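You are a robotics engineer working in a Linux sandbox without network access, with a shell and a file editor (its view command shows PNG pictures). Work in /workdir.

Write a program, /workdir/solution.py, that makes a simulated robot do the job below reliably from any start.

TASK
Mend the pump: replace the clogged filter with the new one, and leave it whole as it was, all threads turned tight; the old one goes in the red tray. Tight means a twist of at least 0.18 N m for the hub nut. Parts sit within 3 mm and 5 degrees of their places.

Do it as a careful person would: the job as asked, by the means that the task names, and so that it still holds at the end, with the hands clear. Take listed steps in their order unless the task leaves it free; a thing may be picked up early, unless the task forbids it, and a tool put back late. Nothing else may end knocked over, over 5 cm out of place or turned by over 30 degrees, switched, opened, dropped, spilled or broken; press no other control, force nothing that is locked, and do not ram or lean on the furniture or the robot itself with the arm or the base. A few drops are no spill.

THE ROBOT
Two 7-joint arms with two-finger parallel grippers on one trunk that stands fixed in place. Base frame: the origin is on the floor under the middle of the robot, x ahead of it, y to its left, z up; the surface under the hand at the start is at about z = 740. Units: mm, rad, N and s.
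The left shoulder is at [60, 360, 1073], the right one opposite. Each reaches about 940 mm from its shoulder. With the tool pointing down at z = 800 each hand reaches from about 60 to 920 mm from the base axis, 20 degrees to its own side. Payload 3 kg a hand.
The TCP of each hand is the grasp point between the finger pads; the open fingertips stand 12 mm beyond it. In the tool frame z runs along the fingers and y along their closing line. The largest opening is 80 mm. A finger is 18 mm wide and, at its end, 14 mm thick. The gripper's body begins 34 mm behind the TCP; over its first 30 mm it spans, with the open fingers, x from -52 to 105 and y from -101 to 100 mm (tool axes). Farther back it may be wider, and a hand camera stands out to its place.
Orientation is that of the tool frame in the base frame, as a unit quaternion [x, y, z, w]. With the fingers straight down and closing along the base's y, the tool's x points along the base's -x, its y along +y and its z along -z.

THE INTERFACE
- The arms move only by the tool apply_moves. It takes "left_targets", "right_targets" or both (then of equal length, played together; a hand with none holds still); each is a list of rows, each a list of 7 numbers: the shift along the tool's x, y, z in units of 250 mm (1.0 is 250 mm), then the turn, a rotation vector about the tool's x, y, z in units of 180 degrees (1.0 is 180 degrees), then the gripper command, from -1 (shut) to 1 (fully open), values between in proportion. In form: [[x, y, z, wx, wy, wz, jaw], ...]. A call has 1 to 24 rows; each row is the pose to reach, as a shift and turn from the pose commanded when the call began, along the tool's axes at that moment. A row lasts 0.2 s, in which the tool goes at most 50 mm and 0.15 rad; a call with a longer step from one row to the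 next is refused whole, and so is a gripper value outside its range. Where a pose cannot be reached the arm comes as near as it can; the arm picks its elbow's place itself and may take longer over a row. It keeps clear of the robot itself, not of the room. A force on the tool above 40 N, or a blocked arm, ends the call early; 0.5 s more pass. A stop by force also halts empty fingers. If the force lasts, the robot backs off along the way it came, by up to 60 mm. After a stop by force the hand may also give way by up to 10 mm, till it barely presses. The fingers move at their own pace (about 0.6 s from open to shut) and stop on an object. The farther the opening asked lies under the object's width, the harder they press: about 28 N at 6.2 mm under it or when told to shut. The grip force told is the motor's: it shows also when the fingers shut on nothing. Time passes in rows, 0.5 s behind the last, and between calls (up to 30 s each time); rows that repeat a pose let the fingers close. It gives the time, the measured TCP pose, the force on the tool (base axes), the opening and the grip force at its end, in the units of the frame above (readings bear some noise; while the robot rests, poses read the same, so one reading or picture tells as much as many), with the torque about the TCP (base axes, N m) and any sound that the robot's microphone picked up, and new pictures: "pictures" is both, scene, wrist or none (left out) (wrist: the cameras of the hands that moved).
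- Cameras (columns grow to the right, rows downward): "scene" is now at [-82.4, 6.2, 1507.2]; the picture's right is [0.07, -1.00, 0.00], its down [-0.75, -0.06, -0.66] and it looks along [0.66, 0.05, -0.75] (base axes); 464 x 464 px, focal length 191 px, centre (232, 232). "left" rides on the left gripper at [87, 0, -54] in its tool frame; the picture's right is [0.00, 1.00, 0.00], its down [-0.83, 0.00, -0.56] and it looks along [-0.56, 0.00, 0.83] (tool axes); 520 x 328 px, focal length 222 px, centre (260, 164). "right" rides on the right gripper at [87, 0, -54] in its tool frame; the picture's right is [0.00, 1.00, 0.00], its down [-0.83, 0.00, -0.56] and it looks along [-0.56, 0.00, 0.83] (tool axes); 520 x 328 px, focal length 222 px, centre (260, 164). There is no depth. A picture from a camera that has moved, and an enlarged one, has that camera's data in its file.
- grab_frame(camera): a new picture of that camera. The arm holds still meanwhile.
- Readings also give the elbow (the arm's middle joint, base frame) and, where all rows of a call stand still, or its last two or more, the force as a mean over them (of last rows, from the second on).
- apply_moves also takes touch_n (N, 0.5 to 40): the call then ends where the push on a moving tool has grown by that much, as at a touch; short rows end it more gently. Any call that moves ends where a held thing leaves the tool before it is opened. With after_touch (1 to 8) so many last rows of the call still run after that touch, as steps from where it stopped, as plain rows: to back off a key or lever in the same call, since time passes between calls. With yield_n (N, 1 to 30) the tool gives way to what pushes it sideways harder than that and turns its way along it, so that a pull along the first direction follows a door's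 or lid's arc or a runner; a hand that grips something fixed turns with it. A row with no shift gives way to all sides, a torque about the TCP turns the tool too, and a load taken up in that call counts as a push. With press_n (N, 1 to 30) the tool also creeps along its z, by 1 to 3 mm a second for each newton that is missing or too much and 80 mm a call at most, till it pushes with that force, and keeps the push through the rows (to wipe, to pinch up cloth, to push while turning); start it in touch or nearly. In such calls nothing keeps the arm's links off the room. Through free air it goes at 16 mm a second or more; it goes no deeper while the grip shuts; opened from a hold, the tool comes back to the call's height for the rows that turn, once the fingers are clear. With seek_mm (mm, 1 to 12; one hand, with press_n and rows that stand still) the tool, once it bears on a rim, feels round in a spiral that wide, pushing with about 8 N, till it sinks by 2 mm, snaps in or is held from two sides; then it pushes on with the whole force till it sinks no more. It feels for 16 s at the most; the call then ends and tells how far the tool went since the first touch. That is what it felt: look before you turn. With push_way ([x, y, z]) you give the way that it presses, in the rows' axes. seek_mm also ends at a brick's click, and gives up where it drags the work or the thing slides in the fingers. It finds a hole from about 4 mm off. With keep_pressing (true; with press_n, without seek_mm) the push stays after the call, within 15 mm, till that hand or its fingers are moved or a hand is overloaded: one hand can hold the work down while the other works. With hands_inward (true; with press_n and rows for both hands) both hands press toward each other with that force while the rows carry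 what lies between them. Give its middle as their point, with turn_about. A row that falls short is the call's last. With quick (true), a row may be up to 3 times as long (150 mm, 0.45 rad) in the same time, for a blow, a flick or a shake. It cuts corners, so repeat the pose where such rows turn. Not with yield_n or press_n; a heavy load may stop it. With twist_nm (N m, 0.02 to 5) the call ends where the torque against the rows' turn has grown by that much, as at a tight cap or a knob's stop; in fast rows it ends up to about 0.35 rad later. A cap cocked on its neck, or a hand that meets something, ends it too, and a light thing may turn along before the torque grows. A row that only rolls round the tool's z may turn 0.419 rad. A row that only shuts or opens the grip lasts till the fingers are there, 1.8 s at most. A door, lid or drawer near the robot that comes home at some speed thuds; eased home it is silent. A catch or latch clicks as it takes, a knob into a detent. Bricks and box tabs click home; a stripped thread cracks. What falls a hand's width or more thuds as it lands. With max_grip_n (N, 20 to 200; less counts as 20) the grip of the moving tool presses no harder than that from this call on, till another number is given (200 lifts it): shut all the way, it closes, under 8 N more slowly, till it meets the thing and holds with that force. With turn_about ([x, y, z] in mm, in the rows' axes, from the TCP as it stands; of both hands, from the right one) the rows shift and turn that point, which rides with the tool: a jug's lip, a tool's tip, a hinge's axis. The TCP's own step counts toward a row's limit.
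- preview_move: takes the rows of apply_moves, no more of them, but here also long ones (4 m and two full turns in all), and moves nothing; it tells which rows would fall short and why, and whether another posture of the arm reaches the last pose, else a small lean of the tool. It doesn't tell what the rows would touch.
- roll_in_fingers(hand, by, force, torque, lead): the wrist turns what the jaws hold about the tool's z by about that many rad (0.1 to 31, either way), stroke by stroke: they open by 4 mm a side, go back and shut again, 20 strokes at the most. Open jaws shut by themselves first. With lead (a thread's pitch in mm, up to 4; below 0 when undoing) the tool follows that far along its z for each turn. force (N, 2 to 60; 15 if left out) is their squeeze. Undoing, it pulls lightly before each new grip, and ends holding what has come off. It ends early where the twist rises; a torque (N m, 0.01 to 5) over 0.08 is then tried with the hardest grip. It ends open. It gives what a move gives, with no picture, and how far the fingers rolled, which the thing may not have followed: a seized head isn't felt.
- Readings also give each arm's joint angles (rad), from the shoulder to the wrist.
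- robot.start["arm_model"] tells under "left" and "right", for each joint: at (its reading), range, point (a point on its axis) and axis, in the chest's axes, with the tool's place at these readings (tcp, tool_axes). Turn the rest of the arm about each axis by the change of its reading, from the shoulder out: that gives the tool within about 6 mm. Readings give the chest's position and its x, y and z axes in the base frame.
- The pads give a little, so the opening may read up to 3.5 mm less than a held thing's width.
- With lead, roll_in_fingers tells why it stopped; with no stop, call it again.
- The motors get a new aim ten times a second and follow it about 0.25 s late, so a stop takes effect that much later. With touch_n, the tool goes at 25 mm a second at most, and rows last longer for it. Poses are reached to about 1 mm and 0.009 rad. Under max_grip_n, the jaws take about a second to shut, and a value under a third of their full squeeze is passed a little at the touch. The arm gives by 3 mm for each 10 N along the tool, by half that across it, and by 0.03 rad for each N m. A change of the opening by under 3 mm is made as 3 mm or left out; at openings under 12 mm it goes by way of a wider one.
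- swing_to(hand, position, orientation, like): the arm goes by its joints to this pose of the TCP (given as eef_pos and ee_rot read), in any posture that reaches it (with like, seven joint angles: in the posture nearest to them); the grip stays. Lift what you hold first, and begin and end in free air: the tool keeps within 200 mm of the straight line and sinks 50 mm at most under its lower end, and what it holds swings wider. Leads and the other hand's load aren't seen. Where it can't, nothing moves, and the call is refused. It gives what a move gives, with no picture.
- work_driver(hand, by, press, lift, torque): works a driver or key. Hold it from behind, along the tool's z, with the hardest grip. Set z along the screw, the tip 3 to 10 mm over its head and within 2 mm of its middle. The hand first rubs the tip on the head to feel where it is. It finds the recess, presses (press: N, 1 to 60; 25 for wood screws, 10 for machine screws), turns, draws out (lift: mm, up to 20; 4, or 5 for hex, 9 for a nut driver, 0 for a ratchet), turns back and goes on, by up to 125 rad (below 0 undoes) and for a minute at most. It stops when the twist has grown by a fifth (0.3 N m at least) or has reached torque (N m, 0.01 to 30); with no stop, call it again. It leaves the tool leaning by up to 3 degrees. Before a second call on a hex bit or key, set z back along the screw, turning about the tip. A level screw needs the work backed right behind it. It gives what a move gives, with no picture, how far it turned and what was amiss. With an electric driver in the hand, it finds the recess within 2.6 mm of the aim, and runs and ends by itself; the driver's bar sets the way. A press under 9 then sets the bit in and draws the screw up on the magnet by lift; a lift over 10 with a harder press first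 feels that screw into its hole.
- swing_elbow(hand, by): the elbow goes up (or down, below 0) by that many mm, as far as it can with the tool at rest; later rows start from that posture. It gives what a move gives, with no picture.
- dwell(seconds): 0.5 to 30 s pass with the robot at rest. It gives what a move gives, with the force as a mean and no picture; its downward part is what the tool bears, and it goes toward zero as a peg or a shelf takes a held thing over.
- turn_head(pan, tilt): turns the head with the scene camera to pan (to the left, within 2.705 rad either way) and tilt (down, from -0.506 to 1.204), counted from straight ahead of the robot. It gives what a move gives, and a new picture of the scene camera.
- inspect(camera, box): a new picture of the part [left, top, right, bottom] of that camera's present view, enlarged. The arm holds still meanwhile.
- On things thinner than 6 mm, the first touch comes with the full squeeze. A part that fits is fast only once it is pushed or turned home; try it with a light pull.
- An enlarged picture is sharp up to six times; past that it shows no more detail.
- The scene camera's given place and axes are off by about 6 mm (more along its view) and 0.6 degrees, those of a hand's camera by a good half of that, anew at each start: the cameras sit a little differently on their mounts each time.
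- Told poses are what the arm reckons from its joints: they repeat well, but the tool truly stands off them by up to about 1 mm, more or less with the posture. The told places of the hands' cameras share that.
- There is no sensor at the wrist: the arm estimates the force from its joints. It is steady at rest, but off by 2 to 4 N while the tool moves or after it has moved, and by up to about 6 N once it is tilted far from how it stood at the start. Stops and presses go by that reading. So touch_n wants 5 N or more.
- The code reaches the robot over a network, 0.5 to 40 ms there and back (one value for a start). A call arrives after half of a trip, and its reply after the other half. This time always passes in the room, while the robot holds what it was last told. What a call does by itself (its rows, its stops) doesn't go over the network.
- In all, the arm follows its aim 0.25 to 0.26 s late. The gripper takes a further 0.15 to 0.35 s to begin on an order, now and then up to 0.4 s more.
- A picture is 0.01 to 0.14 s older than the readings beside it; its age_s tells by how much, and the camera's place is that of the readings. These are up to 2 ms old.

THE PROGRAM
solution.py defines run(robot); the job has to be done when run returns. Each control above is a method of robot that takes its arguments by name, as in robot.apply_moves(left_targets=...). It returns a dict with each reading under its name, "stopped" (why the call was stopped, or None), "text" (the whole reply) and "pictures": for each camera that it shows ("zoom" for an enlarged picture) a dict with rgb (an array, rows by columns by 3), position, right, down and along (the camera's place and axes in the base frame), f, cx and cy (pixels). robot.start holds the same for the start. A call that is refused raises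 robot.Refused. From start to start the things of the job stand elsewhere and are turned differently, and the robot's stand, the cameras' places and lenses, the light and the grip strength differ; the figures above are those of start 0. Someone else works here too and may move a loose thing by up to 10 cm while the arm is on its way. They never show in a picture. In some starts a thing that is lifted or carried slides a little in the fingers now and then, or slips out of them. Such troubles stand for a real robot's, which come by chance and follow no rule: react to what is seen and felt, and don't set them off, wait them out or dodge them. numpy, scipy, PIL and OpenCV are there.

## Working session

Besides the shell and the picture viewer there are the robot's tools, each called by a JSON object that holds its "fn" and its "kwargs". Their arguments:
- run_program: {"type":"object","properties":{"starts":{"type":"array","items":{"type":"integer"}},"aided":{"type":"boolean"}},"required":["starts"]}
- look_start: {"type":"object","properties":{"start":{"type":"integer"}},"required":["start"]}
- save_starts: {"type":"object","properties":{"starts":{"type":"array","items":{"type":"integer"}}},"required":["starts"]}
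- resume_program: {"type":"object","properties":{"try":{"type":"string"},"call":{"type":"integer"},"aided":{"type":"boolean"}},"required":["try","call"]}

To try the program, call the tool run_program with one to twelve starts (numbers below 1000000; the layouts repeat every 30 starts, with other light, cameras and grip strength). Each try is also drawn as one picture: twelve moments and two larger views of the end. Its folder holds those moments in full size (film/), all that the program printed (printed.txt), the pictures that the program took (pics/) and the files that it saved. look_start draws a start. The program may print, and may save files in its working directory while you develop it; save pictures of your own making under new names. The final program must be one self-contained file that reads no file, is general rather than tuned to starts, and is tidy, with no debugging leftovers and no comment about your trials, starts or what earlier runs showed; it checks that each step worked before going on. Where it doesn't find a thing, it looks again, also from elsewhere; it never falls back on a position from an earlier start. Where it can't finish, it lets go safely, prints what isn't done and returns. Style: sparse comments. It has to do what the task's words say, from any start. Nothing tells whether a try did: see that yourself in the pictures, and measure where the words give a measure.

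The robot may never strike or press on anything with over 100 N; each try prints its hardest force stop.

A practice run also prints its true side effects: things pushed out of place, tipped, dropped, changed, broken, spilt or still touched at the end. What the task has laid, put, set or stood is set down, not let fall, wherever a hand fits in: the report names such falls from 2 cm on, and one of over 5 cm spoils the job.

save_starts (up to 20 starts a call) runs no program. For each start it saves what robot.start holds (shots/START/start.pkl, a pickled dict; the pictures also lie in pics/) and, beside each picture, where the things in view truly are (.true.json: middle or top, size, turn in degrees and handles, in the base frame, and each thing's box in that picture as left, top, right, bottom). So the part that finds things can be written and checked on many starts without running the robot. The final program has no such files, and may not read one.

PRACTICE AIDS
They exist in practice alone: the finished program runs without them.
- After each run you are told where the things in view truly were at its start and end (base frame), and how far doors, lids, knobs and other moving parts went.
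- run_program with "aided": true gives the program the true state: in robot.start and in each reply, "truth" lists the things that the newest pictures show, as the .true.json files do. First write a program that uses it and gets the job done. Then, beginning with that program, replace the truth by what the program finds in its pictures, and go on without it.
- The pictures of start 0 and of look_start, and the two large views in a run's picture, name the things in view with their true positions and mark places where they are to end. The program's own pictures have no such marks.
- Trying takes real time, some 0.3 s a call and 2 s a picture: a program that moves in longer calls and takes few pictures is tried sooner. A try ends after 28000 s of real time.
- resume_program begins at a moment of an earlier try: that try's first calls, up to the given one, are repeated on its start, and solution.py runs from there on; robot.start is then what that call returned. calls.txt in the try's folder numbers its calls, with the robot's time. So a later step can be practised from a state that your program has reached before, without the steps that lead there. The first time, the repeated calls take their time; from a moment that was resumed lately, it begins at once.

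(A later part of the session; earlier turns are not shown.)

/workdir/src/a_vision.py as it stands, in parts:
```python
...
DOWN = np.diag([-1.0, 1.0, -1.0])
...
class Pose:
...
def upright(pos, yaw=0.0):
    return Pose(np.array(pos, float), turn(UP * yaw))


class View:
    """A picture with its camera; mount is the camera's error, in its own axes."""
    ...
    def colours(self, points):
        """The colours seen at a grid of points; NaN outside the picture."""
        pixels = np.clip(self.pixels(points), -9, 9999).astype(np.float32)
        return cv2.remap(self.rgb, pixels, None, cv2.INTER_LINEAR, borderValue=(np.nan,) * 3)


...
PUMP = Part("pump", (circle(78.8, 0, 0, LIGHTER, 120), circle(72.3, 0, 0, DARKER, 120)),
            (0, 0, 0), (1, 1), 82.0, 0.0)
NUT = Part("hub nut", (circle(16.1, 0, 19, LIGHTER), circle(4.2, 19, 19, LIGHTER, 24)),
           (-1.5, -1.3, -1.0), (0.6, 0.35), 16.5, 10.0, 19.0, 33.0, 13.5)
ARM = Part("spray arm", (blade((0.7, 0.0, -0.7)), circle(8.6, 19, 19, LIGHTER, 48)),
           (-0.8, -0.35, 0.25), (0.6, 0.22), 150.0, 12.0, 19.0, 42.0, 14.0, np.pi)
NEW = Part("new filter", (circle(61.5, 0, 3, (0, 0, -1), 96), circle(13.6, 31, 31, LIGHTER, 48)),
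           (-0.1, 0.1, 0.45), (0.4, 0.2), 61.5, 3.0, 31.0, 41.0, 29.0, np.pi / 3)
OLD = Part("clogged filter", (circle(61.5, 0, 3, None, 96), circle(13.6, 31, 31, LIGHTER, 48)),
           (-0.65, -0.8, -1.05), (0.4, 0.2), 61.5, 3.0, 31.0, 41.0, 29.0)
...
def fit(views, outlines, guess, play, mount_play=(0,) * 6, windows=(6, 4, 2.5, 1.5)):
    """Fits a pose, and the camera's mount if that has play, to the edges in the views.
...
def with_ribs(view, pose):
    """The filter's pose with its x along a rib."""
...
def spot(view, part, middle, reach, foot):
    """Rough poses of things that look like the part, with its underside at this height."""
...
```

```bash
cd /workdir; cat src/a_vision.py
```

```text
"""Replace the dishwasher pump's clogged filter. Units: mm, rad, N."""
from dataclasses import dataclass, field

import cv2
import numpy as np
from scipy.ndimage import gaussian_filter1d
from scipy.spatial.transform import Rotation

UP = np.array([0.0, 0.0, 1.0])
DOWN = np.diag([-1.0, 1.0, -1.0])
TABLE = 740.0

# Heights over the pump's gasket.
FILTER_SEAT, COLLAR_TOP, SHOULDER, THREAD_START, STUD_TOP = -7.0, 27.0, 46.0, 53.5, 61.0
GASKET_HEIGHT = 61.0
PITCH = 1.25


def turn(vector):
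    return Rotation.from_rotvec(vector).as_matrix()


def rotvec(matrix):
    return Rotation.from_matrix(matrix).as_rotvec()


def wrap(angle, period=2 * np.pi):
    return (angle + period / 2) % period - period / 2


def heading(angle):
    return np.array([np.cos(angle), np.sin(angle), 0.0])


def lean(axis):
    """The shortest turn that takes the vertical to this axis."""
    across = np.cross(UP, axis)
    sine = np.linalg.norm(across)
    return turn(across * np.arctan2(sine, axis[2]) / max(sine, 1e-9))


def at_height(point, z):
    return np.array([point[0], point[1], z], float)


def flat_distance(a, b):
    return float(np.hypot(a[0] - b[0], a[1] - b[1]))


@dataclass
class Pose:
    pos: np.ndarray
    rot: np.ndarray = field(default_factory=lambda: np.eye(3))

    def __matmul__(self, other):
        return Pose(self.pos + self.rot @ other.pos, self.rot @ other.rot)

    def inverse(self):
        return Pose(-self.rot.T @ self.pos, self.rot.T)

    def nudged(self, change):
        return self @ Pose(change[:3], turn(change[3:]))

    @property
    def axis(self):
        return self.rot[:, 2]

    @property
    def tilt(self):
        return float(np.arccos(np.clip(self.rot[2, 2], -1, 1)))

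    @property
    def yaw(self):
        level = lean(self.axis).T @ self.rot
        return float(np.arctan2(level[1, 0], level[0, 0]))


def upright(pos, yaw=0.0):
    return Pose(np.array(pos, float), turn(UP * yaw))


class View:
    """A picture with its camera; mount is the camera's error, in its own axes."""

    def __init__(self, picture, mount):
        self.rgb = picture["rgb"].astype(np.float32)
        axes = np.array([picture["right"], picture["down"], picture["along"]], float).T
        self.told = Pose(np.array(picture["position"], float), axes)
        self.camera = self.told.nudged(mount)
        self.focal = picture["f"]
        self.middle = np.array([picture["cx"], picture["cy"]]) - 0.5

    def pixels(self, points):
        local = (points - self.camera.pos) @ self.camera.rot
        return local[..., :2] / np.maximum(local[..., 2:], 1e-3) * self.focal + self.middle

    def colours(self, points):
        """The colours seen at a grid of points; NaN outside the picture."""
        pixels = np.clip(self.pixels(points), -9, 9999).astype(np.float32)
        return cv2.remap(self.rgb, pixels, None, cv2.INTER_LINEAR, borderValue=(np.nan,) * 3)


class Plan:
    """A view laid onto a level plane, as log colour against the table's wood."""

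    def __init__(self, view, middle, reach, z, step=2.0):
        self.step = step
        ticks = np.arange(-reach, reach + step, step)
        x, y = np.meshgrid(middle[0] + ticks, middle[1] + ticks, indexing="ij")
        self.points = np.stack([x, y, np.full_like(x, z)], -1)
        logs = np.log(view.colours(self.points) + 4)
        self.seen = np.isfinite(logs).all(-1)
        warm = self.seen & (logs[..., 0] - logs[..., 2] > 0.2) & (logs[..., 0] - logs[..., 1] < 0.45)
        wood = np.median(logs[warm], axis=0) if warm.any() else np.zeros(3)
        self.tint = np.where(self.seen[..., None], logs - wood, 0).astype(np.float32)

    def likeness(self, tint, spread):
        """How near the colours are to this one; spread is for brightness and for hue."""
        off = self.tint - np.float32(tint)
        light = off.mean(-1)
        hue = np.linalg.norm(off - light[..., None], axis=-1)
        return np.exp(-0.5 * ((light / spread[0]) ** 2 + (hue / spread[1]) ** 2)) * self.seen

    def stencil(self, reach):
        ticks = np.arange(-np.ceil(reach / self.step), np.ceil(reach / self.step) + 1) * self.step
        return np.meshgrid(ticks, ticks, indexing="ij")

    @staticmethod
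    def contrast(image, inside, outside):
        kernel = inside / max(inside.sum(), 1) - outside / max(outside.sum(), 1)
        return cv2.filter2D(image.astype(np.float32), -1, kernel.astype(np.float32),
                            borderType=cv2.BORDER_CONSTANT)

    def round_score(self, image, inside, outside):
        """How far a ring stands out from the ring around it, in most directions."""
        x, y = self.stencil(outside[1])
        radius = np.hypot(x, y)
        sector = np.floor(np.arctan2(y, x) / (np.pi / 6)) % 12
        scores = [self.contrast(image, (sector == k) & (radius >= inside[0]) & (radius <= inside[1]),
                                (sector == k) & (radius >= outside[0]) & (radius <= outside[1]))
                  for k in range(12)]
        return np.sort(scores, axis=0)[2:8].mean(0)

    def bar_score(self, image, length, width):
        """How far a bar stands out from its flanks, and in which direction it lies."""
        x, y = self.stencil(length / 2 + width)
        angles = np.arange(45) * np.pi / 45
        scores = []
        for angle in angles:
            along = abs(x * np.cos(angle) + y * np.sin(angle)) / length
            across = abs(y * np.cos(angle) - x * np.sin(angle)) / width
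            around = (along < 0.6) & (across < 1.6) & ((across > 0.9) | (along > 0.53))
            scores.append(self.contrast(image, (along < 0.5) & (across < 0.5), around))
        return np.max(scores, axis=0), angles[np.argmax(scores, axis=0)]

    def peaks(self, score, least, apart, count=3):
        score = np.where(self.seen, score, -1)
        found = []
        for _ in range(count):
            cell = np.unravel_index(score.argmax(), score.shape)
            if score[cell] < least:
                break
            found.append(cell)
            score[np.linalg.norm(self.points - self.points[cell], axis=-1) < apart] = -1
        return found


@dataclass
class Outline:
    """A wall's ground plan between two heights; its tone (RGB weights) rises along the normals."""
    points: np.ndarray
    normals: np.ndarray
    low: float
    high: float
    tone: tuple = None


def circle(radius, low, high, tone, count=72):
    normals = np.array([heading(a)[:2] for a in np.arange(count) * 2 * np.pi / count])
    return Outline(normals * radius, normals, low, high, tone)


def blade(tone):
    along = np.arange(28.0, 136.0, 4.0)
    side = np.column_stack([along, 18.3 - 0.042 * along])
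    signs = [(1, 1), (1, -1), (-1, 1), (-1, -1)]
    return Outline(np.vstack([side * s for s in signs]),
                   np.vstack([np.tile((0.0, s[1]), (len(side), 1)) for s in signs]), 2.0, 14.0, tone)


LIGHTER, DARKER = (0.34, 0.33, 0.33), (-0.34, -0.33, -0.33)


@dataclass(frozen=True, eq=False)
class Part:
    """A part's frame lies in the middle of its underside, with z along its bore."""
    name: str
    outlines: tuple
    tint: tuple
    spread: tuple
    radius: float
    face: float
    height: float = 0.0
    width: float = 0.0
    hold: float = 0.0
    period: float = 0.0


PUMP = Part("pump", (circle(78.8, 0, 0, LIGHTER, 120), circle(72.3, 0, 0, DARKER, 120)),
            (0, 0, 0), (1, 1), 82.0, 0.0)
NUT = Part("hub nut", (circle(16.1, 0, 19, LIGHTER), circle(4.2, 19, 19, LIGHTER, 24)),
           (-1.5, -1.3, -1.0), (0.6, 0.35), 16.5, 10.0, 19.0, 33.0, 13.5)
ARM = Part("spray arm", (blade((0.7, 0.0, -0.7)), circle(8.6, 19, 19, LIGHTER, 48)),
           (-0.8, -0.35, 0.25), (0.6, 0.22), 150.0, 12.0, 19.0, 42.0, 14.0, np.pi)
NEW = Part("new filter", (circle(61.5, 0, 3, (0, 0, -1), 96), circle(13.6, 31, 31, LIGHTER, 48)),
           (-0.1, 0.1, 0.45), (0.4, 0.2), 61.5, 3.0, 31.0, 41.0, 29.0, np.pi / 3)
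OLD = Part("clogged filter", (circle(61.5, 0, 3, None, 96), circle(13.6, 31, 31, LIGHTER, 48)),
           (-0.65, -0.8, -1.05), (0.4, 0.2), 61.5, 3.0, 31.0, 41.0, 29.0)


def trace(view, outline, pose, window):
    """Looks across an outline for its edge. Gives rows of: ray (3), point (2), normal (2), height."""
    eye = (pose.inverse() @ view.camera).pos
    facing = ((eye[:2] - outline.points) * outline.normals).sum(1) > 0
    heights = np.where(facing, outline.low, outline.high)
    pixel = np.linalg.norm(eye) / view.focal
    step = pixel / 4
    half = int(window / step) + 6
    base = np.column_stack([outline.points, heights]) @ pose.rot.T + pose.pos
    across = outline.normals @ pose.rot[:, :2].T * step
    colours = view.colours(base[:, None] + across[:, None] * np.arange(-half, half + 1)[:, None])
    seen = np.isfinite(colours).all((1, 2))
    slopes = gaussian_filter1d(np.nan_to_num(colours), 2.5, axis=1, order=1, mode="nearest") * 4
    slopes = slopes @ outline.tone if outline.tone else np.linalg.norm(slopes, axis=-1) / 1.7
    peak = (slopes * (1 - 0.5 * np.linspace(-1, 1, 2 * half + 1) ** 2))[:, 2:-2].argmax(1) + 2
    rows = np.arange(len(peak))
    peak += np.sign(slopes[rows, peak + 1] - slopes[rows, peak - 1]).astype(int) * (
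        np.maximum(slopes[rows, peak + 1], slopes[rows, peak - 1]) > slopes[rows, peak])
    before, top, after = (slopes[rows, peak + k] for k in (-1, 0, 1))
    shift = np.clip(0.5 * (after - before) / np.maximum(2 * top - before - after, 1e-6), -1, 1)
    rays = (base + across * (peak + shift - half)[:, None] - view.camera.pos) @ view.camera.rot
    marks = np.column_stack([rays, outline.points, outline.normals, heights])
    return marks[seen & (top > 3.5)], int(seen.sum())


def misfit(marks, camera, pose):
    eye = pose.inverse() @ camera
    rays = marks[:, :3] @ eye.rot.T
    hits = eye.pos[:2] + rays[:, :2] * ((marks[:, 7] - eye.pos[2]) / rays[:, 2])[:, None]
    return ((hits - marks[:, 3:5]) * marks[:, 5:7]).sum(1)


def fit(views, outlines, guess, play, mount_play=(0,) * 6, windows=(6, 4, 2.5, 1.5)):
    """Fits a pose, and the camera's mount if that has play, to the edges in the views.

    Gives the pose, the mount's change and, for each outline, the share of it that was found.
    """
    scale = np.array([*play, *mount_play], float)
    free = np.flatnonzero(scale)
    cameras = [view.camera for view in views]
    state = np.zeros(12)

    def misfits(at):
        pose = guess.nudged(at[:6] * scale[:6])
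        eyes = [camera.nudged(at[6:] * scale[6:]) for camera in cameras]
        return [misfit(marks, eyes[i], pose) for i, marks, _ in traced]

    for window in windows:
        pose = guess.nudged(state[:6] * scale[:6])
        for view, camera in zip(views, cameras):
            view.camera = camera.nudged(state[6:] * scale[6:])
        traced = [(i, *trace(view, outline, pose, window))
                  for outline in outlines for i, view in enumerate(views)]
        for softness in (window / 2, window / 4, window / 4, window / 5):
            errors = np.concatenate(misfits(state))
            slopes = np.column_stack([(np.concatenate(misfits(state + 1e-3 * np.eye(12)[k])) - errors) / 1e-3
                                      for k in free])
            weighted = slopes.T / (1 + (errors / softness) ** 2) ** 2
            state[free] -= np.linalg.solve(weighted @ slopes + np.eye(len(free)), weighted @ errors + state[free])
    near = np.reshape([(abs(e) < 0.7).sum() for e in misfits(state)], (len(outlines), -1)).sum(1)
    seen = np.reshape([count for _, _, count in traced], (len(outlines), -1)).sum(1)
    for view, camera in zip(views, cameras):
        view.camera = camera
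    return guess.nudged(state[:6] * scale[:6]), state[6:] * scale[6:], near / np.maximum(seen, 20)


def with_ribs(view, pose):
    """The filter's pose with its x along a rib."""
    angles = np.radians(np.arange(0, 360, 0.5))
    spokes = np.array([heading(a) for a in angles])
    points = spokes[:, None] * np.arange(28.0, 55.0)[:, None] + 3.5 * UP
    light = np.median(np.nan_to_num(view.colours(points @ pose.rot.T + pose.pos).mean(-1)), axis=1)
    lines = gaussian_filter1d(light, 2, mode="wrap") - gaussian_filter1d(light, 8, mode="wrap")
    folded = np.sort(lines.reshape(6, -1), axis=0)[1:5].mean(0)
    return pose.nudged(np.array([0, 0, 0, 0, 0, wrap(angles[folded.argmax()], np.pi / 3)]))


def spot(view, part, middle, reach, foot):
    """Rough poses of things that look like the part, with its underside at this height."""
    plan = Plan(view, middle, reach + part.radius, foot + part.face, 3.0 if part is ARM else 2.0)
    yaws = np.zeros(plan.seen.shape)
    if part is PUMP:
        score, least = plan.round_score(plan.tint.mean(-1), (65, 70.5), (73.5, 78)), 0.3
    elif part is ARM:
        (score, yaws), least = plan.bar_score(plan.likeness(part.tint, part.spread), 290, 28), 0.25
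    else:
        inside = (0.55 * part.radius, 0.95 * part.radius)
        outside = (part.radius + 5, part.radius + 14)
        score, least = plan.round_score(plan.likeness(part.tint, part.spread), inside, outside), 0.2
    score[np.linalg.norm(plan.points[..., :2] - middle[:2], axis=-1) > reach] = -1
    return [upright(at_height(plan.points[cell], foot), yaws[cell]) for cell in plan.peaks(score, least, 40)]


def spot_tray(view, middle, reach):
    """The middle of the red tray, if all of it is in view."""
    plan = Plan(view, middle, reach + 130, TABLE + 15)
    red = (plan.tint[..., 0] - plan.tint[..., 1] > 0.55).astype(np.uint8)
    red = cv2.morphologyEx(red, cv2.MORPH_OPEN, np.ones((3, 3), np.uint8))
    for contour in cv2.findContours(red, cv2.RETR_EXTERNAL, cv2.CHAIN_APPROX_SIMPLE)[0]:
        (column, row), sides, _ = cv2.minAreaRect(contour)
        if all(152 < side * plan.step < 205 for side in sides):
            return at_height(plan.points[int(round(row)), int(round(column))], TABLE)
    return None
```

```bash
cd /workdir; cat lib.py; cat solution.py; cat tv.py; cat meas.py; cat snaps.py; cat mont.py
```

```text
import numpy as np, json, cv2, time, pickle
from scipy.spatial.transform import Rotation as Rot
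DOWN=np.diag([-1.,1.,-1.])
def rz(a): return Rot.from_rotvec([0,0,a]).as_matrix()
def ry(a): return Rot.from_rotvec([0,a,0]).as_matrix()
def wrap(a): return (a+np.pi)%(2*np.pi)-np.pi
class Bot:
    def __init__(s,robot,calls=250,wall=900):
        s.r=robot; s.last=robot.start; s.n=0; s.calls=calls; s.t0=time.time(); s.wall=wall
        s.jaw={h:(-1 if robot.start[h+'_grip_force']>5 else min(1,robot.start[h+'_finger_gap']/40-1)) for h in('left','right')}
        s.log=[]
    def call(s,name,**kw):
        s.n+=1
        if s.n>s.calls or time.time()-s.t0>s.wall: raise RuntimeError('budget')
        r=getattr(s.r,name)(**kw)
        if 'left_eef_pos' in r: s.last=r
        return r
    def pose(s,h):
        return np.array(s.last[h+'_eef_pos'],float),Rot.from_quat(s.last[h+'_ee_rot']).as_matrix()
    def yaw(s,h):
        p,R=s.pose(h); sg=1 if h=='left' else -1
        guess=np.arctan2(p[1]-sg*360,p[0]-60)+sg*s.last[h+'_joint angles'][6]
        y=np.arctan2(-R[0,1],R[1,1])
        return guess+wrap(y-guess)
    def rows(s,h,rows,**kw):
        return s.call('apply_moves',**{h+'_targets':[[float(v) for v in r] for r in rows]},**kw)
    def go(s,h,p=None,yaw=None,pitch=0,gap=None,step=45,hold=1,**kw):
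        p0,R0=s.pose(h); y0=s.yaw(h)
        p=p0 if p is None else np.array(p,float); yaw=y0 if yaw is None else yaw
        if gap is not None: s.jaw[h]=gap/40-1
        t0=Rot.from_matrix((rz(y0)@DOWN).T@R0).as_rotvec(); t1=np.array([0,pitch,0.])
        n=max(1,int(np.ceil(max(np.linalg.norm(p-p0)/step,(abs(yaw-y0)+np.linalg.norm(t1-t0))/0.14))))
        path=[(p0+(p-p0)*f,rz(y0+(yaw-y0)*f)@DOWN@Rot.from_rotvec(t0+(t1-t0)*f).as_matrix()) for f in np.arange(1,n+1)/n]
        path+=[path[-1]]*hold
        pics=kw.pop('pictures','none')
        for k in range(0,len(path),21):
            pa,Ra=s.pose(h)
            rows=[[*(Ra.T@(q-pa)/250),*(Rot.from_matrix(Ra.T@R).as_rotvec()/np.pi),s.jaw[h]] for q,R in path[k:k+21]]
            r=s.rows(h,rows,pictures=pics if k+21>=len(path) else 'none',**kw)
            if r['stopped'] or any('out of reach' in k for k in r): break
        return r
    def grip(s,h,gap,**kw):
        s.jaw[h]=gap/40-1
        return s.rows(h,[[0]*6+[s.jaw[h]]],**kw)
    def snap(s,h,tag,box=None):
        r=s.call('inspect',camera=h,box=box) if box else s.call('grab_frame',camera=h)
        pic=r['pictures']['zoom' if box else h]
        s.log.append(dict(tag=tag,hand=h,pic=pic,pose=s.pose(h),truth=r.get('truth'),gap=s.last[h+'_finger_gap']))
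        pickle.dump(s.log[-1],open(f'snap_{len(s.log):03d}_{tag}.pkl','wb'))
        return r
def short(r,h,tag=''):
    print(tag,r['time_s'],r['stopped'],r[h+'_eef_pos'],r[h+'_ee_rot'],'F',r[h+'_contact_force'],'T',r[h+'_wrist_torque'],'gap',r[h+'_finger_gap'],r[h+'_grip_force'],'q7',r[h+'_joint angles'][6])
    ex=[(k,v) for k,v in r.items() if not k.startswith(('left_','right_','chest','head','text','pictures','truth','time_s','stopped','left joints','right joints'))]
    if ex: print('     ',ex)
def tr(r,*names):
    for t in r.get('truth',[]):
        if t['name'] in names: print('      TRUE',t['name'],t['centre'],t['yaw'],t['tilt'],t['foot_top_z'])
import sys; sys.path.insert(0,'/workdir')
from lib import *
def run(robot):
    b=Bot(robot,calls=100); h='left'
    Z=np.array([0,0,1.]); F='new filter'
    def st(tag):
        r=b.last; t=[t for t in r['truth'] if t['name']==F][0]
        print(tag,r['time_s'],(r['stopped'] or '')[:40],r[h+'_eef_pos'],'F',r[h+'_contact_force'],'T',r[h+'_wrist_torque'],'gap',r[h+'_finger_gap'],t['centre'],t['yaw'],t['tilt'],t['foot_top_z'])
    def step(dz): b.rows(h,[[0,0,-dz/250,0,0,0,b.jaw[h]]]*2,pictures='wrist'); st(f'step {dz}')
    b.snap(h,'stuck',[180,120,340,300])
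    b.rows(h,[[0,0,-1/250,0,0,0,b.jaw[h]]]*2,pictures='wrist'); st('open')
    b.grip(h,0,pictures='wrist'); st('grip')
    for i in range(8): step(2)
    for i in range(12): step(-2)
    b.grip(h,52,pictures='wrist'); st('rel')
    b.call('dwell',seconds=2); b.grip(h,52,pictures='wrist'); st('rel')
import sys,pickle,json,time; sys.path.insert(0,'src')
import a_vision as V
from a_vision import *
np.set_printoptions(precision=2,suppress=True,linewidth=170)
sc=[]
pk=Plan.peaks
def peaks(self,score,least,apart,count=3):
    c=pk(self,score.copy(),-.5,apart,count); sc[:]=[round(float(score[k]),2) for k in c]; return pk(self,score,least,apart,count)
Plan.peaks=peaks
for s in range(30):
    d=pickle.load(open(f'shots/{s}/start.pkl','rb'))
    T={t['name']:t for c in('scene','left','right') for t in json.load(open(f'shots/{s}/pics/000_{c}.true.json'))['things']}
    out=[str(s)]; t0=time.time()
    for cam,parts in(('scene',((ARM,'blue spray arm',828),(NEW,'new filter',748))),('left',((NEW,'new filter',748),))):
        v=View(d['pictures'][cam],np.zeros(6))
        for part,n,z in parts:
            r=spot(v,part,np.array([600.,0 if cam=='scene' else 300]),550 if cam=='scene' else 250,z)
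            out.append(f"{cam[0]}{n[:3]} {flat_distance(r[0].pos,T[n]['centre']) if r else -1:4.0f} {sc[:2]}"+(f" {np.degrees(wrap(r[0].yaw-np.radians(T[n]['yaw']),np.pi)):.0f}" if part is ARM and r else ''))
    r=spot_tray(View(d['pictures']['scene'],np.zeros(6)),np.array([600.,0]),550)
    out.append('tray %s'%(None if r is None else round(flat_distance(r,T['red tray']['centre']))))
    print(' | '.join(out),'%.1fs'%(time.time()-t0))
import pickle,glob,numpy as np,cv2
from scipy.spatial.transform import Rotation as Rot
from scipy.ndimage import map_coordinates,gaussian_filter1d
from scipy.optimize import least_squares
np.set_printoptions(precision=2,suppress=True,linewidth=160)
def load(run,pat): return [pickle.load(open(f,'rb')) for f in sorted(glob.glob(f'runs/{run}/snap_{pat}.pkl'))]
def cam(pic,m):
    R=np.array([pic['right'],pic['down'],pic['along']]).T
    return pic['position']+R@m[:3],R@Rot.from_rotvec(m[3:]/100).as_matrix()
def proj(pic,m,P):
    p,R=cam(pic,m); q=(P-p)@R
    return q[...,:2]/q[...,2:]*pic['f']+[pic['cx']-.5,pic['cy']-.5]
def back(pic,m,uv,z):
    p,R=cam(pic,m); d=np.concatenate([(uv-[pic['cx']-.5,pic['cy']-.5])/pic['f'],np.ones(uv.shape[:-1]+(1,))],-1)@R.T
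    return p+d*((z-p[2])/d[...,2])[...,None]
def edges(pic,m,c,r,z,pol,w):
    g=pic['rgb'].astype(float).mean(2)
    a=np.linspace(0,2*np.pi,120,endpoint=False); s=np.arange(-w,w+.01,.1)
    P=np.stack([c[0]+np.cos(a)[:,None]*(r+s),c[1]+np.sin(a)[:,None]*(r+s),np.full((len(a),len(s)),z)],-1)
    uv=proj(pic,m,P); v=map_coordinates(g,[uv[...,1],uv[...,0]],order=1,cval=np.nan)
    d=gaussian_filter1d(v,5,axis=1,order=1)*pol
    ok=np.isfinite(d).all(1); d[~ok]=0; k=d.argmax(1); st=d.max(1)
    ok&=(k>2)&(k<len(s)-3)&(st>.5*np.percentile(st,70))
    return uv[np.arange(len(a)),k][ok]
def ortho(pic,m,c,z,half,res):
    t=np.arange(-half,half,res); X,Y=np.meshgrid(c[0]-t,c[1]-t,indexing='ij')
    uv=proj(pic,m,np.stack([X,Y,np.full_like(X,z)],-1)).astype('f4')
    return cv2.remap(pic['rgb'],uv[...,0],uv[...,1],cv2.INTER_CUBIC)
if __name__=='__main__':
  for S in (load('009_start0','*_bare')+load('009_start0','*_side*'),load('008_start0','*_whole')+load('009_start0','*_old')+load('009_start0','*_arm')):
    x=np.array([0,0,0,0,0,0,596,35,804,79.5,72.5])
    for w in(6,4,3,2):
        E=[(s['pic'],i,edges(s['pic'],x[:6],x[6:8],x[9+i],x[8],pol,w)) for s in S for i,pol in enumerate((1,-1))]
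        f=lambda x:np.concatenate([np.linalg.norm(back(p,x[:6],uv,x[8])[:,:2]-x[6:8],axis=1)-x[9+i] for p,i,uv in E]+[x[:6]*.03])
        r=least_squares(f,x,loss='cauchy',f_scale=.4); x=r.x
        print(x,np.median(abs(r.fun)),len(r.fun))
    print([round(float(np.median(np.linalg.norm(back(p,x[:6],uv,x[8])[:,:2]-x[6:8],axis=1)-x[9+i])),2) for p,i,uv in E])
import sys,glob,pickle,cv2,numpy as np,re
def mont(ims,labels,cols,out,scale=1):
    H=max(i.shape[0] for i in ims); W=max(i.shape[1] for i in ims)
    rows=(len(ims)+cols-1)//cols
    M=np.zeros((rows*H,cols*W,3),np.uint8)
    for k,(i,f) in enumerate(zip(ims,labels)):
        y,x=k//cols*H,k%cols*W
        M[y:y+i.shape[0],x:x+i.shape[1]]=i
        cv2.putText(M,f,(x+3,y+14),cv2.FONT_HERSHEY_SIMPLEX,0.5,(255,255,0),1)
    if scale!=1: M=cv2.resize(M,None,fx=scale,fy=scale,interpolation=cv2.INTER_AREA)
    cv2.imwrite(out,M[...,::-1])
if __name__=='__main__':
    fs=[f for f in sorted(glob.glob(sys.argv[1]+'/snap_*.pkl')) if re.search(sys.argv[2],f.split('/')[-1])]
    mont([pickle.load(open(f,'rb'))['pic']['rgb'] for f in fs],[f.split('snap_')[1][:-4] for f in fs],3,'pics/m.png')
import sys,cv2,numpy as np
out=sys.argv[1]; cols=int(sys.argv[2]); fs=sys.argv[3:]
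ims=[cv2.imread(f) for f in fs]
H=max(i.shape[0] for i in ims); W=max(i.shape[1] for i in ims)
rows=(len(ims)+cols-1)//cols
M=np.zeros((rows*H,cols*W,3),np.uint8)
for k,(i,f) in enumerate(zip(ims,fs)):
    y,x=k//cols*H,k%cols*W
    M[y:y+i.shape[0],x:x+i.shape[1]]=i
    cv2.putText(M,'/'.join(f.replace('pics/','').split('/')[-2:])[:-4],(x+3,y+12),cv2.FONT_HERSHEY_SIMPLEX,0.4,(0,255,255),1)
cv2.imwrite(out,M)
```

```bash
cd /workdir; for r in 008 009 010 012 013; do echo $r $(ls runs/${r}_start0 | grep snap_ | sed 's/snap_//; s/.pkl//' | tr '\n' ' '); done; python3 snaps.py runs/009_start0 'nutgrip|carry|park|_arm\.|armup|_old\.|oldup|oldtray'; ls keep; cat exp_reasm.py
```

```text
008 001_whole 002_whole 003_whole 004_whole 005_whole 006_atnut 007_undo 008_undo 009_undo 010_undo 011_undo 012_undo 013_undo 014_undo 015_undo 016_loose
009 001_nutgrip 002_nutup 003_nutup 004_nutcarry 005_nutcarry 006_nutdown 007_nutpark 008_nutpark 009_arm 010_armzoom 011_atarm 012_armgrip 013_armup 014_armup 015_armcarry 016_armcarry 017_armdown 018_armpark 019_armpark 020_old 021_oldzoom 022_atold 023_oldgrip 024_oldup 025_oldcarry 026_oldcarry 027_olddown 028_oldtray 029_bare 030_bare 031_bare 032_bare 033_bare 034_side 035_sidezoom
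010 001_new 002_new 003_newgrip 004_newup 005_newup 006_newhover 007_newhover 008_newin 009_newrel 010_newdone 011_armgrip 012_armhover 013_armin 014_armrel 015_armdone 016_nutgrip 017_nuthover 018_nutin 019_nutin 020_nutin
012 001_down 002_seek 003_down 004_seek 005_newrel 006_newdone 007_armgrip 008_armhover 009_down 010_seek 011_down 012_seek 013_down 014_seek 015_armrel 016_armdone 017_nutgrip 018_nuthover 019_nuthover 020_down 021_turn 022_turn 023_turn 024_turn 025_turn
013 001_stuck
027_right.json
027_right.png
028_right.json
028_right.png
029_zoom.json
029_zoom.png
031_right.json
031_right.png
import sys; sys.path.insert(0,'/workdir')
from lib import *
def run(robot):
    b=Bot(robot,calls=140); h='left'
    Z=np.array([0,0,1.])
    def st(tag,*names,box=None):
        r=b.last; print(tag,r['time_s'],(r['stopped'] or '')[:200],r[h+'_eef_pos'],'F',r[h+'_contact_force'],'Tz',r[h+'_wrist_torque'][2],'gap',r[h+'_finger_gap'])
        ex=[(k,v) for k,v in r.items() if not k.startswith(('left_','right_','chest','head','text','pictures','truth','time_s','stopped','left joints','right joints'))]
        if ex: print('     ',ex)
        tr(b.snap(h,tag,box),*names)
    def seek(mm=3,n=6): b.rows(h,[[0]*6+[-1]]*3,press_n=n,seek_mm=mm)
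    def down(z,name):
        for k in range(4):
            p,R=b.pose(h); n=max(1,int((p[2]-z)/4)+1)
            b.rows(h,[[0,0,(p[2]-z)*(i+1)/n/250,0,0,0,-1] for i in range(n)],touch_n=9); st('down',name)
            if not b.last['stopped']: return True
            if b.pose(h)[0][2]<z+7: return True
            seek(3,10); st('seek',name)
            if b.pose(h)[0][2]<z+7: return True
    N,A,F='hub nut','blue spray arm','new filter'
    c=np.array([596.84,35.2,0])
    down(830,F)
    if b.pose(h)[0][2]>835: return
    b.grip(h,52); st('newrel',F)
    b.go(h,c+890*Z,0.4); st('newdone',F)
    b.go(h,[520,380,1000],0)
    h='right'; c=np.array([595.1,34.8,0]); ya=np.radians(55)
    b.go(h,[369.5,-280,900],np.pi/2,gap=62)
    b.go(h,[369.5,-280,755],np.pi/2,step=20); b.grip(h,0); st('armgrip',A)
    b.go(h,[369.5,-280,900],np.pi/2)
    b.go(h,c+885*Z+[0,1.5,0],ya); st('armhover',A)
    down(840,A)
    if b.pose(h)[0][2]>848: return
    b.grip(h,56); st('armrel',A)
    b.go(h,c+900*Z,ya); st('armdone',A)
    n=np.array([430.2,-99,0])
    b.go(h,n+900*Z,0,gap=52)
    b.go(h,n+754*Z,0,step=20); b.grip(h,0); st('nutgrip',N)
    b.go(h,n+900*Z,0)
    b.go(h,c+900*Z,3.9); st('nuthover',N)
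    off=[1.5,0,0]
    b.go(h,c+882*Z+off,3.9); b.go(h,c+882*Z+off,3.9); st('nuthover',N)
    down(864,N)
    if b.pose(h)[0][2]>872: return
    S=4.8; z=b.pose(h)[0][2]
    for i in range(5):
        r=b.rows(h,[[0,0,1.25*S/6.283*(k+1)/12/250,0,0,S*(k+1)/12/np.pi,-1] for k in range(12)],twist_nm=0.25); st('turn',N,A)
        b.grip(h,46)
        r=b.rows(h,[[0,0,0,0,0,-S*(k+1)/12/np.pi,b.jaw[h]] for k in range(12)])
        b.go(h,c+(z-(i+1)*.95)*Z,3.9,hold=0); b.grip(h,0)
    print('wall',time.time()-b.t0)
```

View /workdir/start0/pics/000_scene.png

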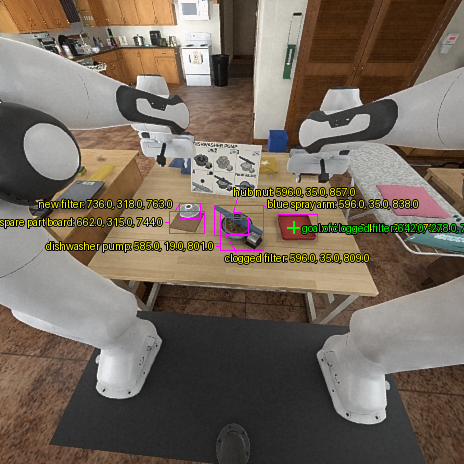

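View /workdir/pics/m.png

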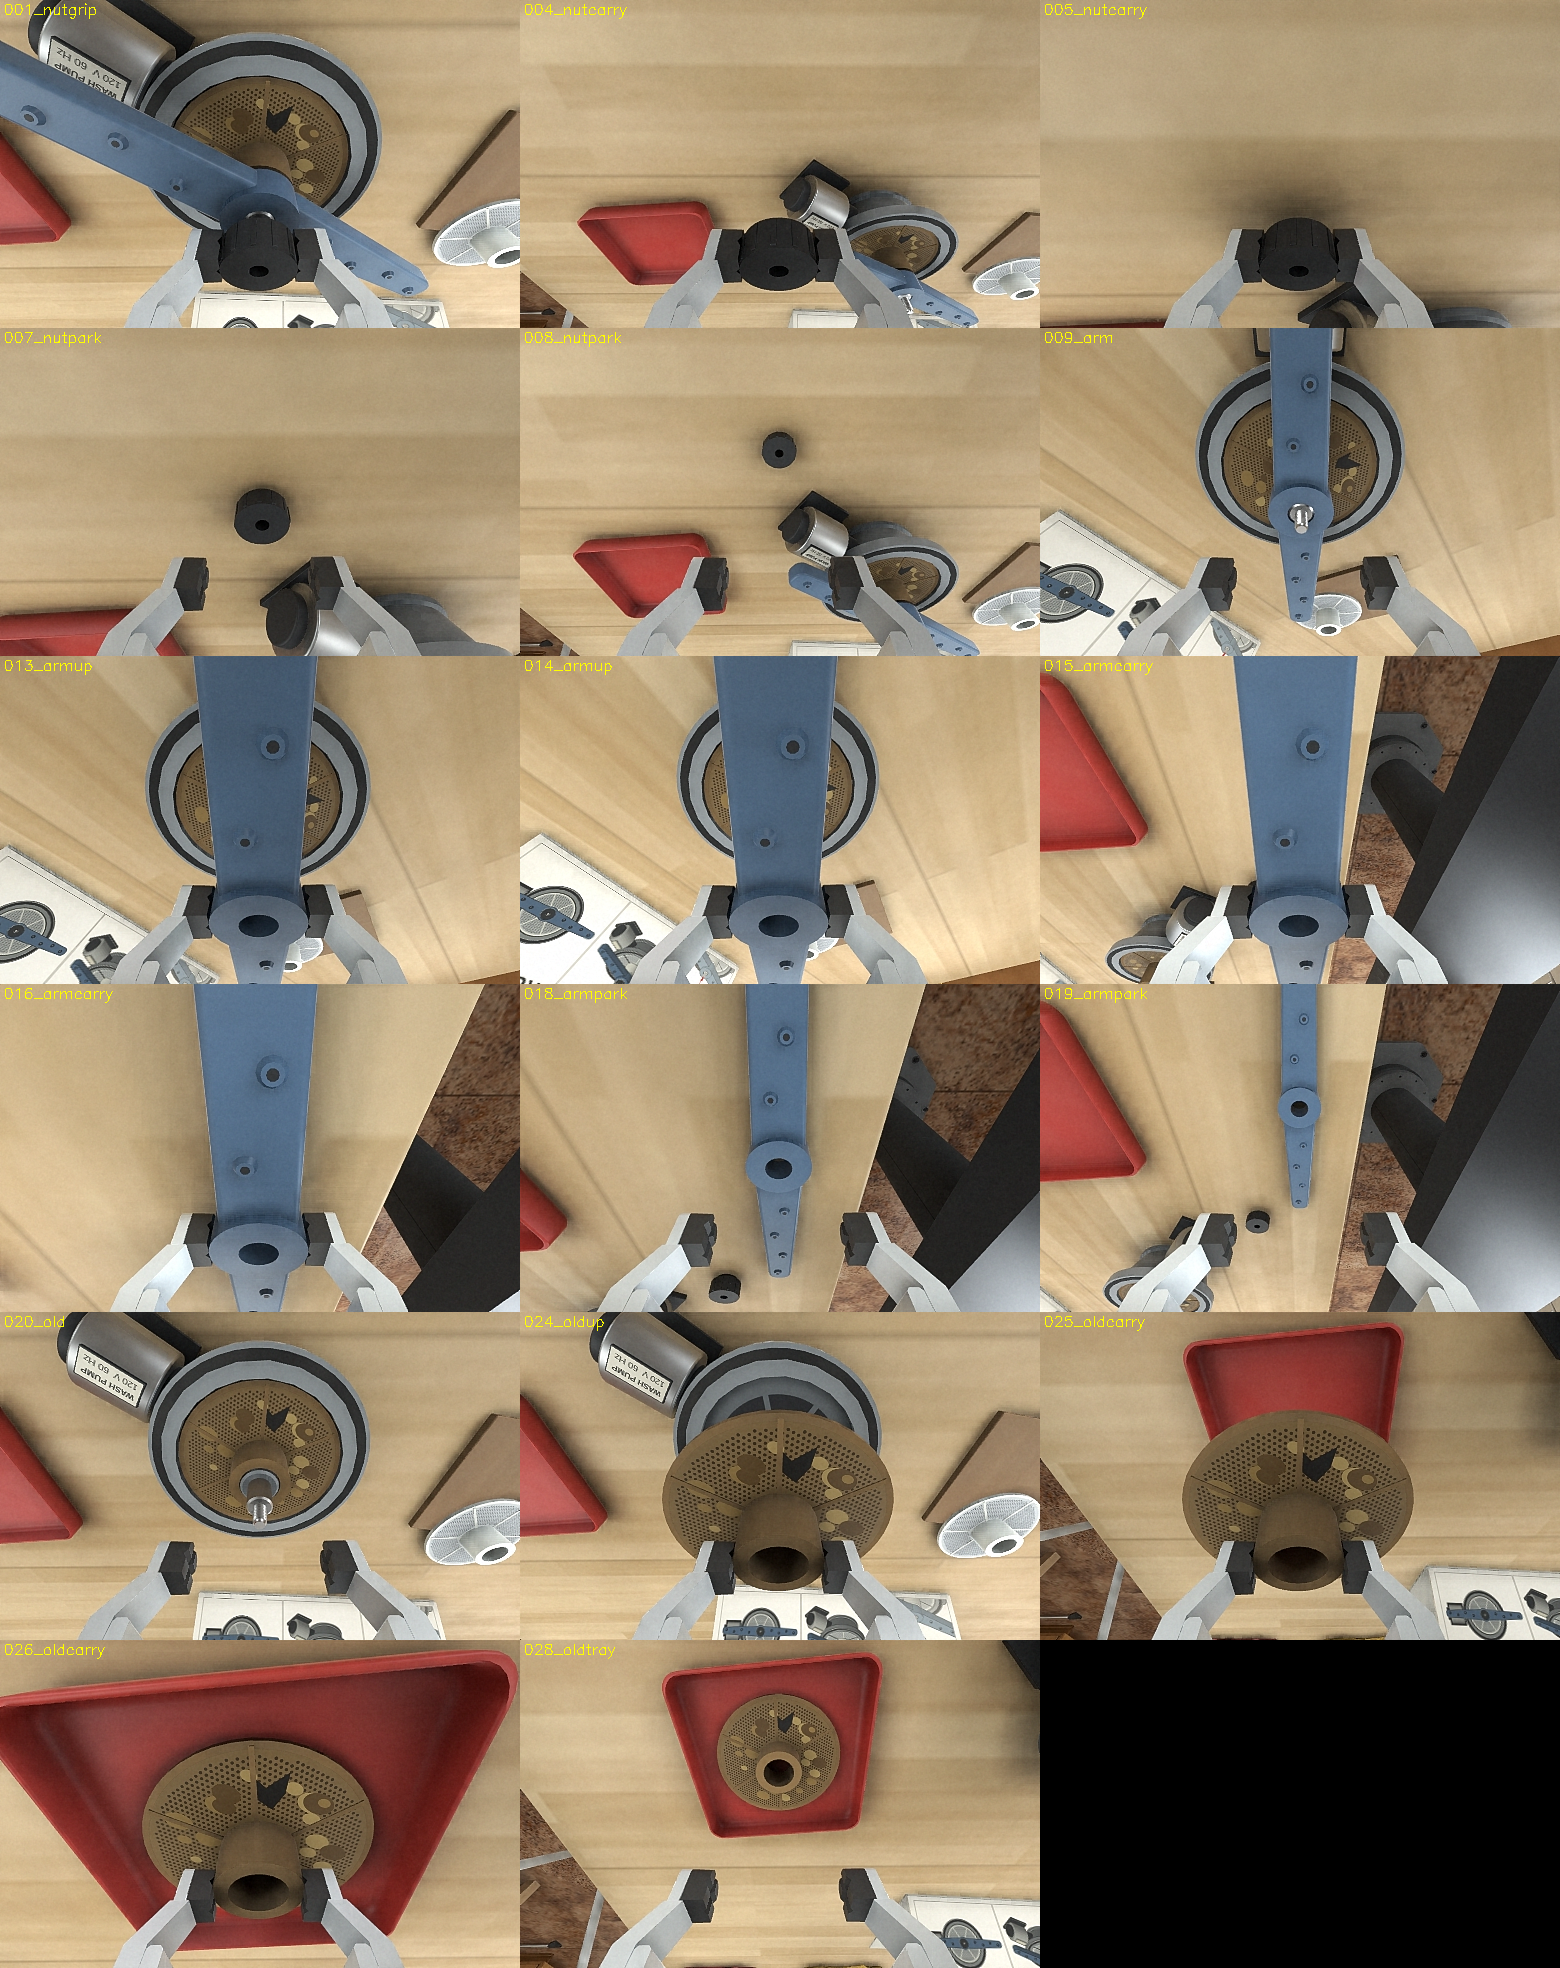

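```bash
cd /workdir; cat > tf.py <<'EOF'
import sys,pickle,json,time,glob; sys.path.insert(0,'src')
from a_vision import *
np.set_printoptions(precision=2,suppress=True,linewidth=170)
def load(run,pat): return [pickle.load(open(f,'rb')) for f in sorted(glob.glob(f'runs/{run}_start0/snap_{pat}.pkl'))]
Z=np.zeros(6)
def calib(S):
    vs=[View(s['pic'],Z) for s in S]
    g=spot(vs[0],PUMP,np.array([600.,20]),120,801)
    t=time.time()
    p,m,sh=fit(vs,PUMP.outlines,g[0],(10,10,1,0,0,0),(3,3,3,.007,.007,.007),windows=(8,6,4,2.5,1.5))
    print('spot',[q.pos for q in g],'fit',p.pos,m*[1,1,1,100,100,100],sh,'%.2fs'%(time.time()-t)); return p,m
R=load('008','*_whole'); L=load('009','*_bare')+load('009','*_side')
for s in R+L: print(s['tag'],s['pose'][0],np.round(Pose(s['pose'][0],s['pose'][1]@DOWN).yaw,2))
pr,mr=calib(R); calib(R+load('009','*_old')+load('009','*_arm')); pl,ml=calib(L)
def truth(s,n):
    t=[t for t in s['truth'] if t['name']==n]
    return (t[0]['centre'],t[0]['yaw'],t[0]['tilt'],t[0]['foot_top_z']) if t else None
for s in R[:2]+load('009','*_old')+load('009','*_arm')+load('009','*_nutpark')+load('009','*_armpark')[1:]:
    v=View(s['pic'],mr); g=spot(v,PUMP,np.array([600.,20]),120,801)
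    if g:
        p,_,sh=fit([v],PUMP.outlines,g[0],(10,10,0,0,0,0)); print('pump',s['tag'],g[0].pos,p.pos,sh)
    else: print('pump',s['tag'],None)
for part,name,pats,foot in((NUT,'hub nut',[('009','*_nutpark')],740),(ARM,'blue spray arm',[('009','*_armpark')],740),(ARM,'blue spray arm',[('009','*_arm'),('008','*_whole'),('012','*_armdone')],828),(OLD,'clogged filter',[('009','*_oldtray')],744),(OLD,'clogged filter',[('009','*_old')],794),(NEW,'new filter',[('010','*_new')],748),(NEW,'new filter',[('012','*_newdone')],794)):
  for run,pat in pats:
    for s in load(run,pat):
        m=mr if s['hand']=='right' else ml
        v=View(s['pic'],m); T=truth(s,name)
        g=spot(v,part,np.array(T[0][:2])+10,120,foot)
        if not g: print(name,s['tag'],'none'); continue
        play=(10,10,0,0,0,.1 if part is ARM else 0) if part is not NEW else (10,10,3,.1,.1,0)
        p,_,sh=fit([v],part.outlines,g[0],play)
        if part is NEW: p=with_ribs(v,p)
        print(name,s['tag'],len(g),g[0].pos,'->',p.pos,'yaw %.1f tilt %.1f'%(np.degrees(p.yaw),np.degrees(p.tilt)),sh,T)
EOF
python3 tf.py
```

```text
whole [595.6  35.  959.7] 0.0
whole [596.6  35.1 889.7] 0.0
whole [595.8  34.8 890.2] 1.6
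whole [595.5  34.4 890.1] -3.08
whole [596.5  35.8 960.7] -3.08
bare [594.9  34.8 959.6] 0.0
bare [595.9  34.6 889.6] 0.0
bare [595.2  34.5 890.5] -1.6
bare [595.8  35.3 890.1] 3.08
bare [595.7  34.9 960.3] 3.08
side [595.5 140.5 890.3] -1.57
spot [array([596.,  32., 801.])] fit [595.04  34.8  800.75] [-0.09 -1.67 -4.21 -0.16  0.68  0.42] [0.76 0.72] 0.08s
spot [array([596.,  32., 801.])] fit [595.1   34.85 800.74] [-0.12 -1.78 -4.2  -0.18  0.69  0.39] [0.8  0.77] 0.12s
spot [array([598.,  34., 801.])] fit [596.84  35.19 799.73] [ 1.98 -2.04 -0.15 -0.34 -0.05 -0.58] [0.96 0.96] 0.10s
pump whole [594.  34. 801.] [594.71  34.72 801.  ] [0.85 0.8 ]
pump whole [596.  34. 801.] [595.17  34.82 801.  ] [0.69 0.64]
pump old [594.  34. 801.] [595.14  34.94 801.  ] [1.   0.95]
pump arm [596.  36. 801.] [595.14  34.96 801.  ] [0.83 0.8 ]
pump nutpark None
pump nutpark [592.  34. 801.] [593.55  33.92 801.  ] [0.53 0.36]
pump armpark None
hub nut nutpark 3 [434.5 -97.5 740. ] -> [430.04 -98.53 740.  ] yaw 0.0 tilt 0.0 [0.67 1.  ] ([431.0, -99.0, 749.0], -173.0, 0, [740.0, 759.0])
hub nut nutpark 3 [430.5 -97.5 740. ] -> [429.85 -98.54 740.  ] yaw 0.0 tilt 0.0 [0.81 1.  ] ([431.0, -99.0, 749.0], -173.0, 0, [740.0, 759.0])
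blue spray arm armpark 3 [ 368. -231.  740.] -> [ 366.76 -230.86  740.  ] yaw 91.4 tilt 0.0 [0.32 0.06] ([370.0, -280.0, 750.0], -90.0, 0, [740.0, 759.0])
blue spray arm armpark 3 [ 368. -234.  740.] -> [ 366.73 -231.02  740.  ] yaw 91.2 tilt 0.0 [0.34 0.08] ([370.0, -280.0, 750.0], -90.0, 0, [740.0, 759.0])
blue spray arm arm 3 [618.  69. 828.] -> [619.28  72.94 828.  ] yaw 56.2 tilt 0.0 [0.39 0.08] ([596.0, 35.0, 838.0], -125.0, 0, [828.0, 847.0])
blue spray arm whole 3 [594.  36. 828.] -> [599.21  42.93 828.  ] yaw 56.0 tilt 0.0 [0.37 0.1 ] ([596.0, 35.0, 838.0], -125.0, 0, [828.0, 847.0])
blue spray arm whole 3 [597.  42. 828.] -> [598.36  43.65 828.  ] yaw 55.3 tilt 0.0 [0.4  0.19] ([596.0, 35.0, 838.0], -125.0, 0, [828.0, 847.0])
blue spray arm whole 3 [606.  51. 828.] -> [606.92  50.01 828.  ] yaw 55.3 tilt 0.0 [0.27 0.21] ([596.0, 35.0, 838.0], -125.0, 0, [828.0, 847.0])
blue spray arm whole 3 [594.  27. 828.] -> [591.6   25.25 828.  ] yaw 55.3 tilt 0.0 [0.37 0.19] ([596.0, 35.0, 838.0], -125.0, 0, [828.0, 847.0])
blue spray arm whole 3 [597.  36. 828.] -> [599.49  40.82 828.  ] yaw 55.9 tilt 0.0 [0.35 0.25] ([596.0, 35.0, 838.0], -125.0, 0, [828.0, 847.0])
blue spray arm armdone 3 [605.  50. 828.] -> [604.2   49.14 828.  ] yaw 56.4 tilt 0.0 [0.66 0.06] ([595.0, 34.0, 841.0], -124.0, 1, [830.0, 853.0])
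clogged filter oldtray 1 [ 643.5 -277.5  744. ] -> [ 642.51 -276.98  744.  ] yaw 0.0 tilt 0.0 [0.89 1.  ] ([643.0, -278.0, 759.0], -117.0, 0, [744.0, 775.0])
clogged filter old 1 [594.5  33.5 794. ] -> [595.27  35.07 794.  ] yaw 0.0 tilt 0.0 [0.68 0.67] ([596.0, 35.0, 810.0], -125.0, 0, [794.0, 825.0])
new filter new 1 [734.5 316.5 748. ] -> [737.19 318.42 747.08] yaw -28.5 tilt 0.4 [1. 1.] ([736.0, 318.0, 763.0], 151.0, 0, [748.0, 779.0])
new filter new 1 [736.5 318.5 748. ] -> [736.88 318.73 746.95] yaw -29.0 tilt 0.6 [0.99 1.  ] ([736.0, 318.0, 763.0], 151.0, 0, [748.0, 779.0])
new filter newdone 1 [605.5  36.5 794. ] -> [597.95  34.63 803.32] yaw -7.0 tilt 1.5 [1.   0.79] ([597.0, 34.0, 820.0], 173.0, 1, [804.0, 837.0])
```

```bash
cd /workdir; cat > tf2.py <<'EOF'
import sys,pickle,json,time,glob; sys.path.insert(0,'src')
from a_vision import *
np.set_printoptions(precision=2,suppress=True,linewidth=170)
def load(run,pat): return [pickle.load(open(f,'rb')) for f in sorted(glob.glob(f'runs/{run}_start0/snap_{pat}.pkl'))]
mr=np.array([-0.12,-1.78,-4.2,-0.0018,0.0069,0.0039]); ml=np.array([1.98,-2.04,-0.15,-0.0034,-0.0005,-0.0058])
if __name__=='__main__':
  ims=[]
  for s,c,y in((load('009','*_armpark')[0],(369.3,-280,740),90),(load('009','*_armpark')[1],(369.3,-280,740),90),(load('009','*_arm')[0],(595.1,34.9,828),55.5),(load('008','*_whole')[0],(595.1,34.9,828),55.5)):
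    v=View(s['pic'],mr); P=upright(c,np.radians(y))
    for z in(14,19):
        X,Y=np.meshgrid(np.arange(-160,160,.25),np.arange(-28,28,.25))
        im=np.nan_to_num(v.colours(np.stack([X,Y,np.full_like(X,z)],-1)@P.rot.T+P.pos)).astype(np.uint8)
        for k in range(-150,151,50): im[:8,int((k+160)*4)]=(255,0,0)
        for k in(-20,-10,0,10,20): im[int((k+28)*4),::6]=(255,255,0)
        ims.append(im)
  cv2.imwrite('pics/m.png',np.vstack(ims)[...,::-1])
EOF
python3 tf2.py
```

```text
(no output)
```

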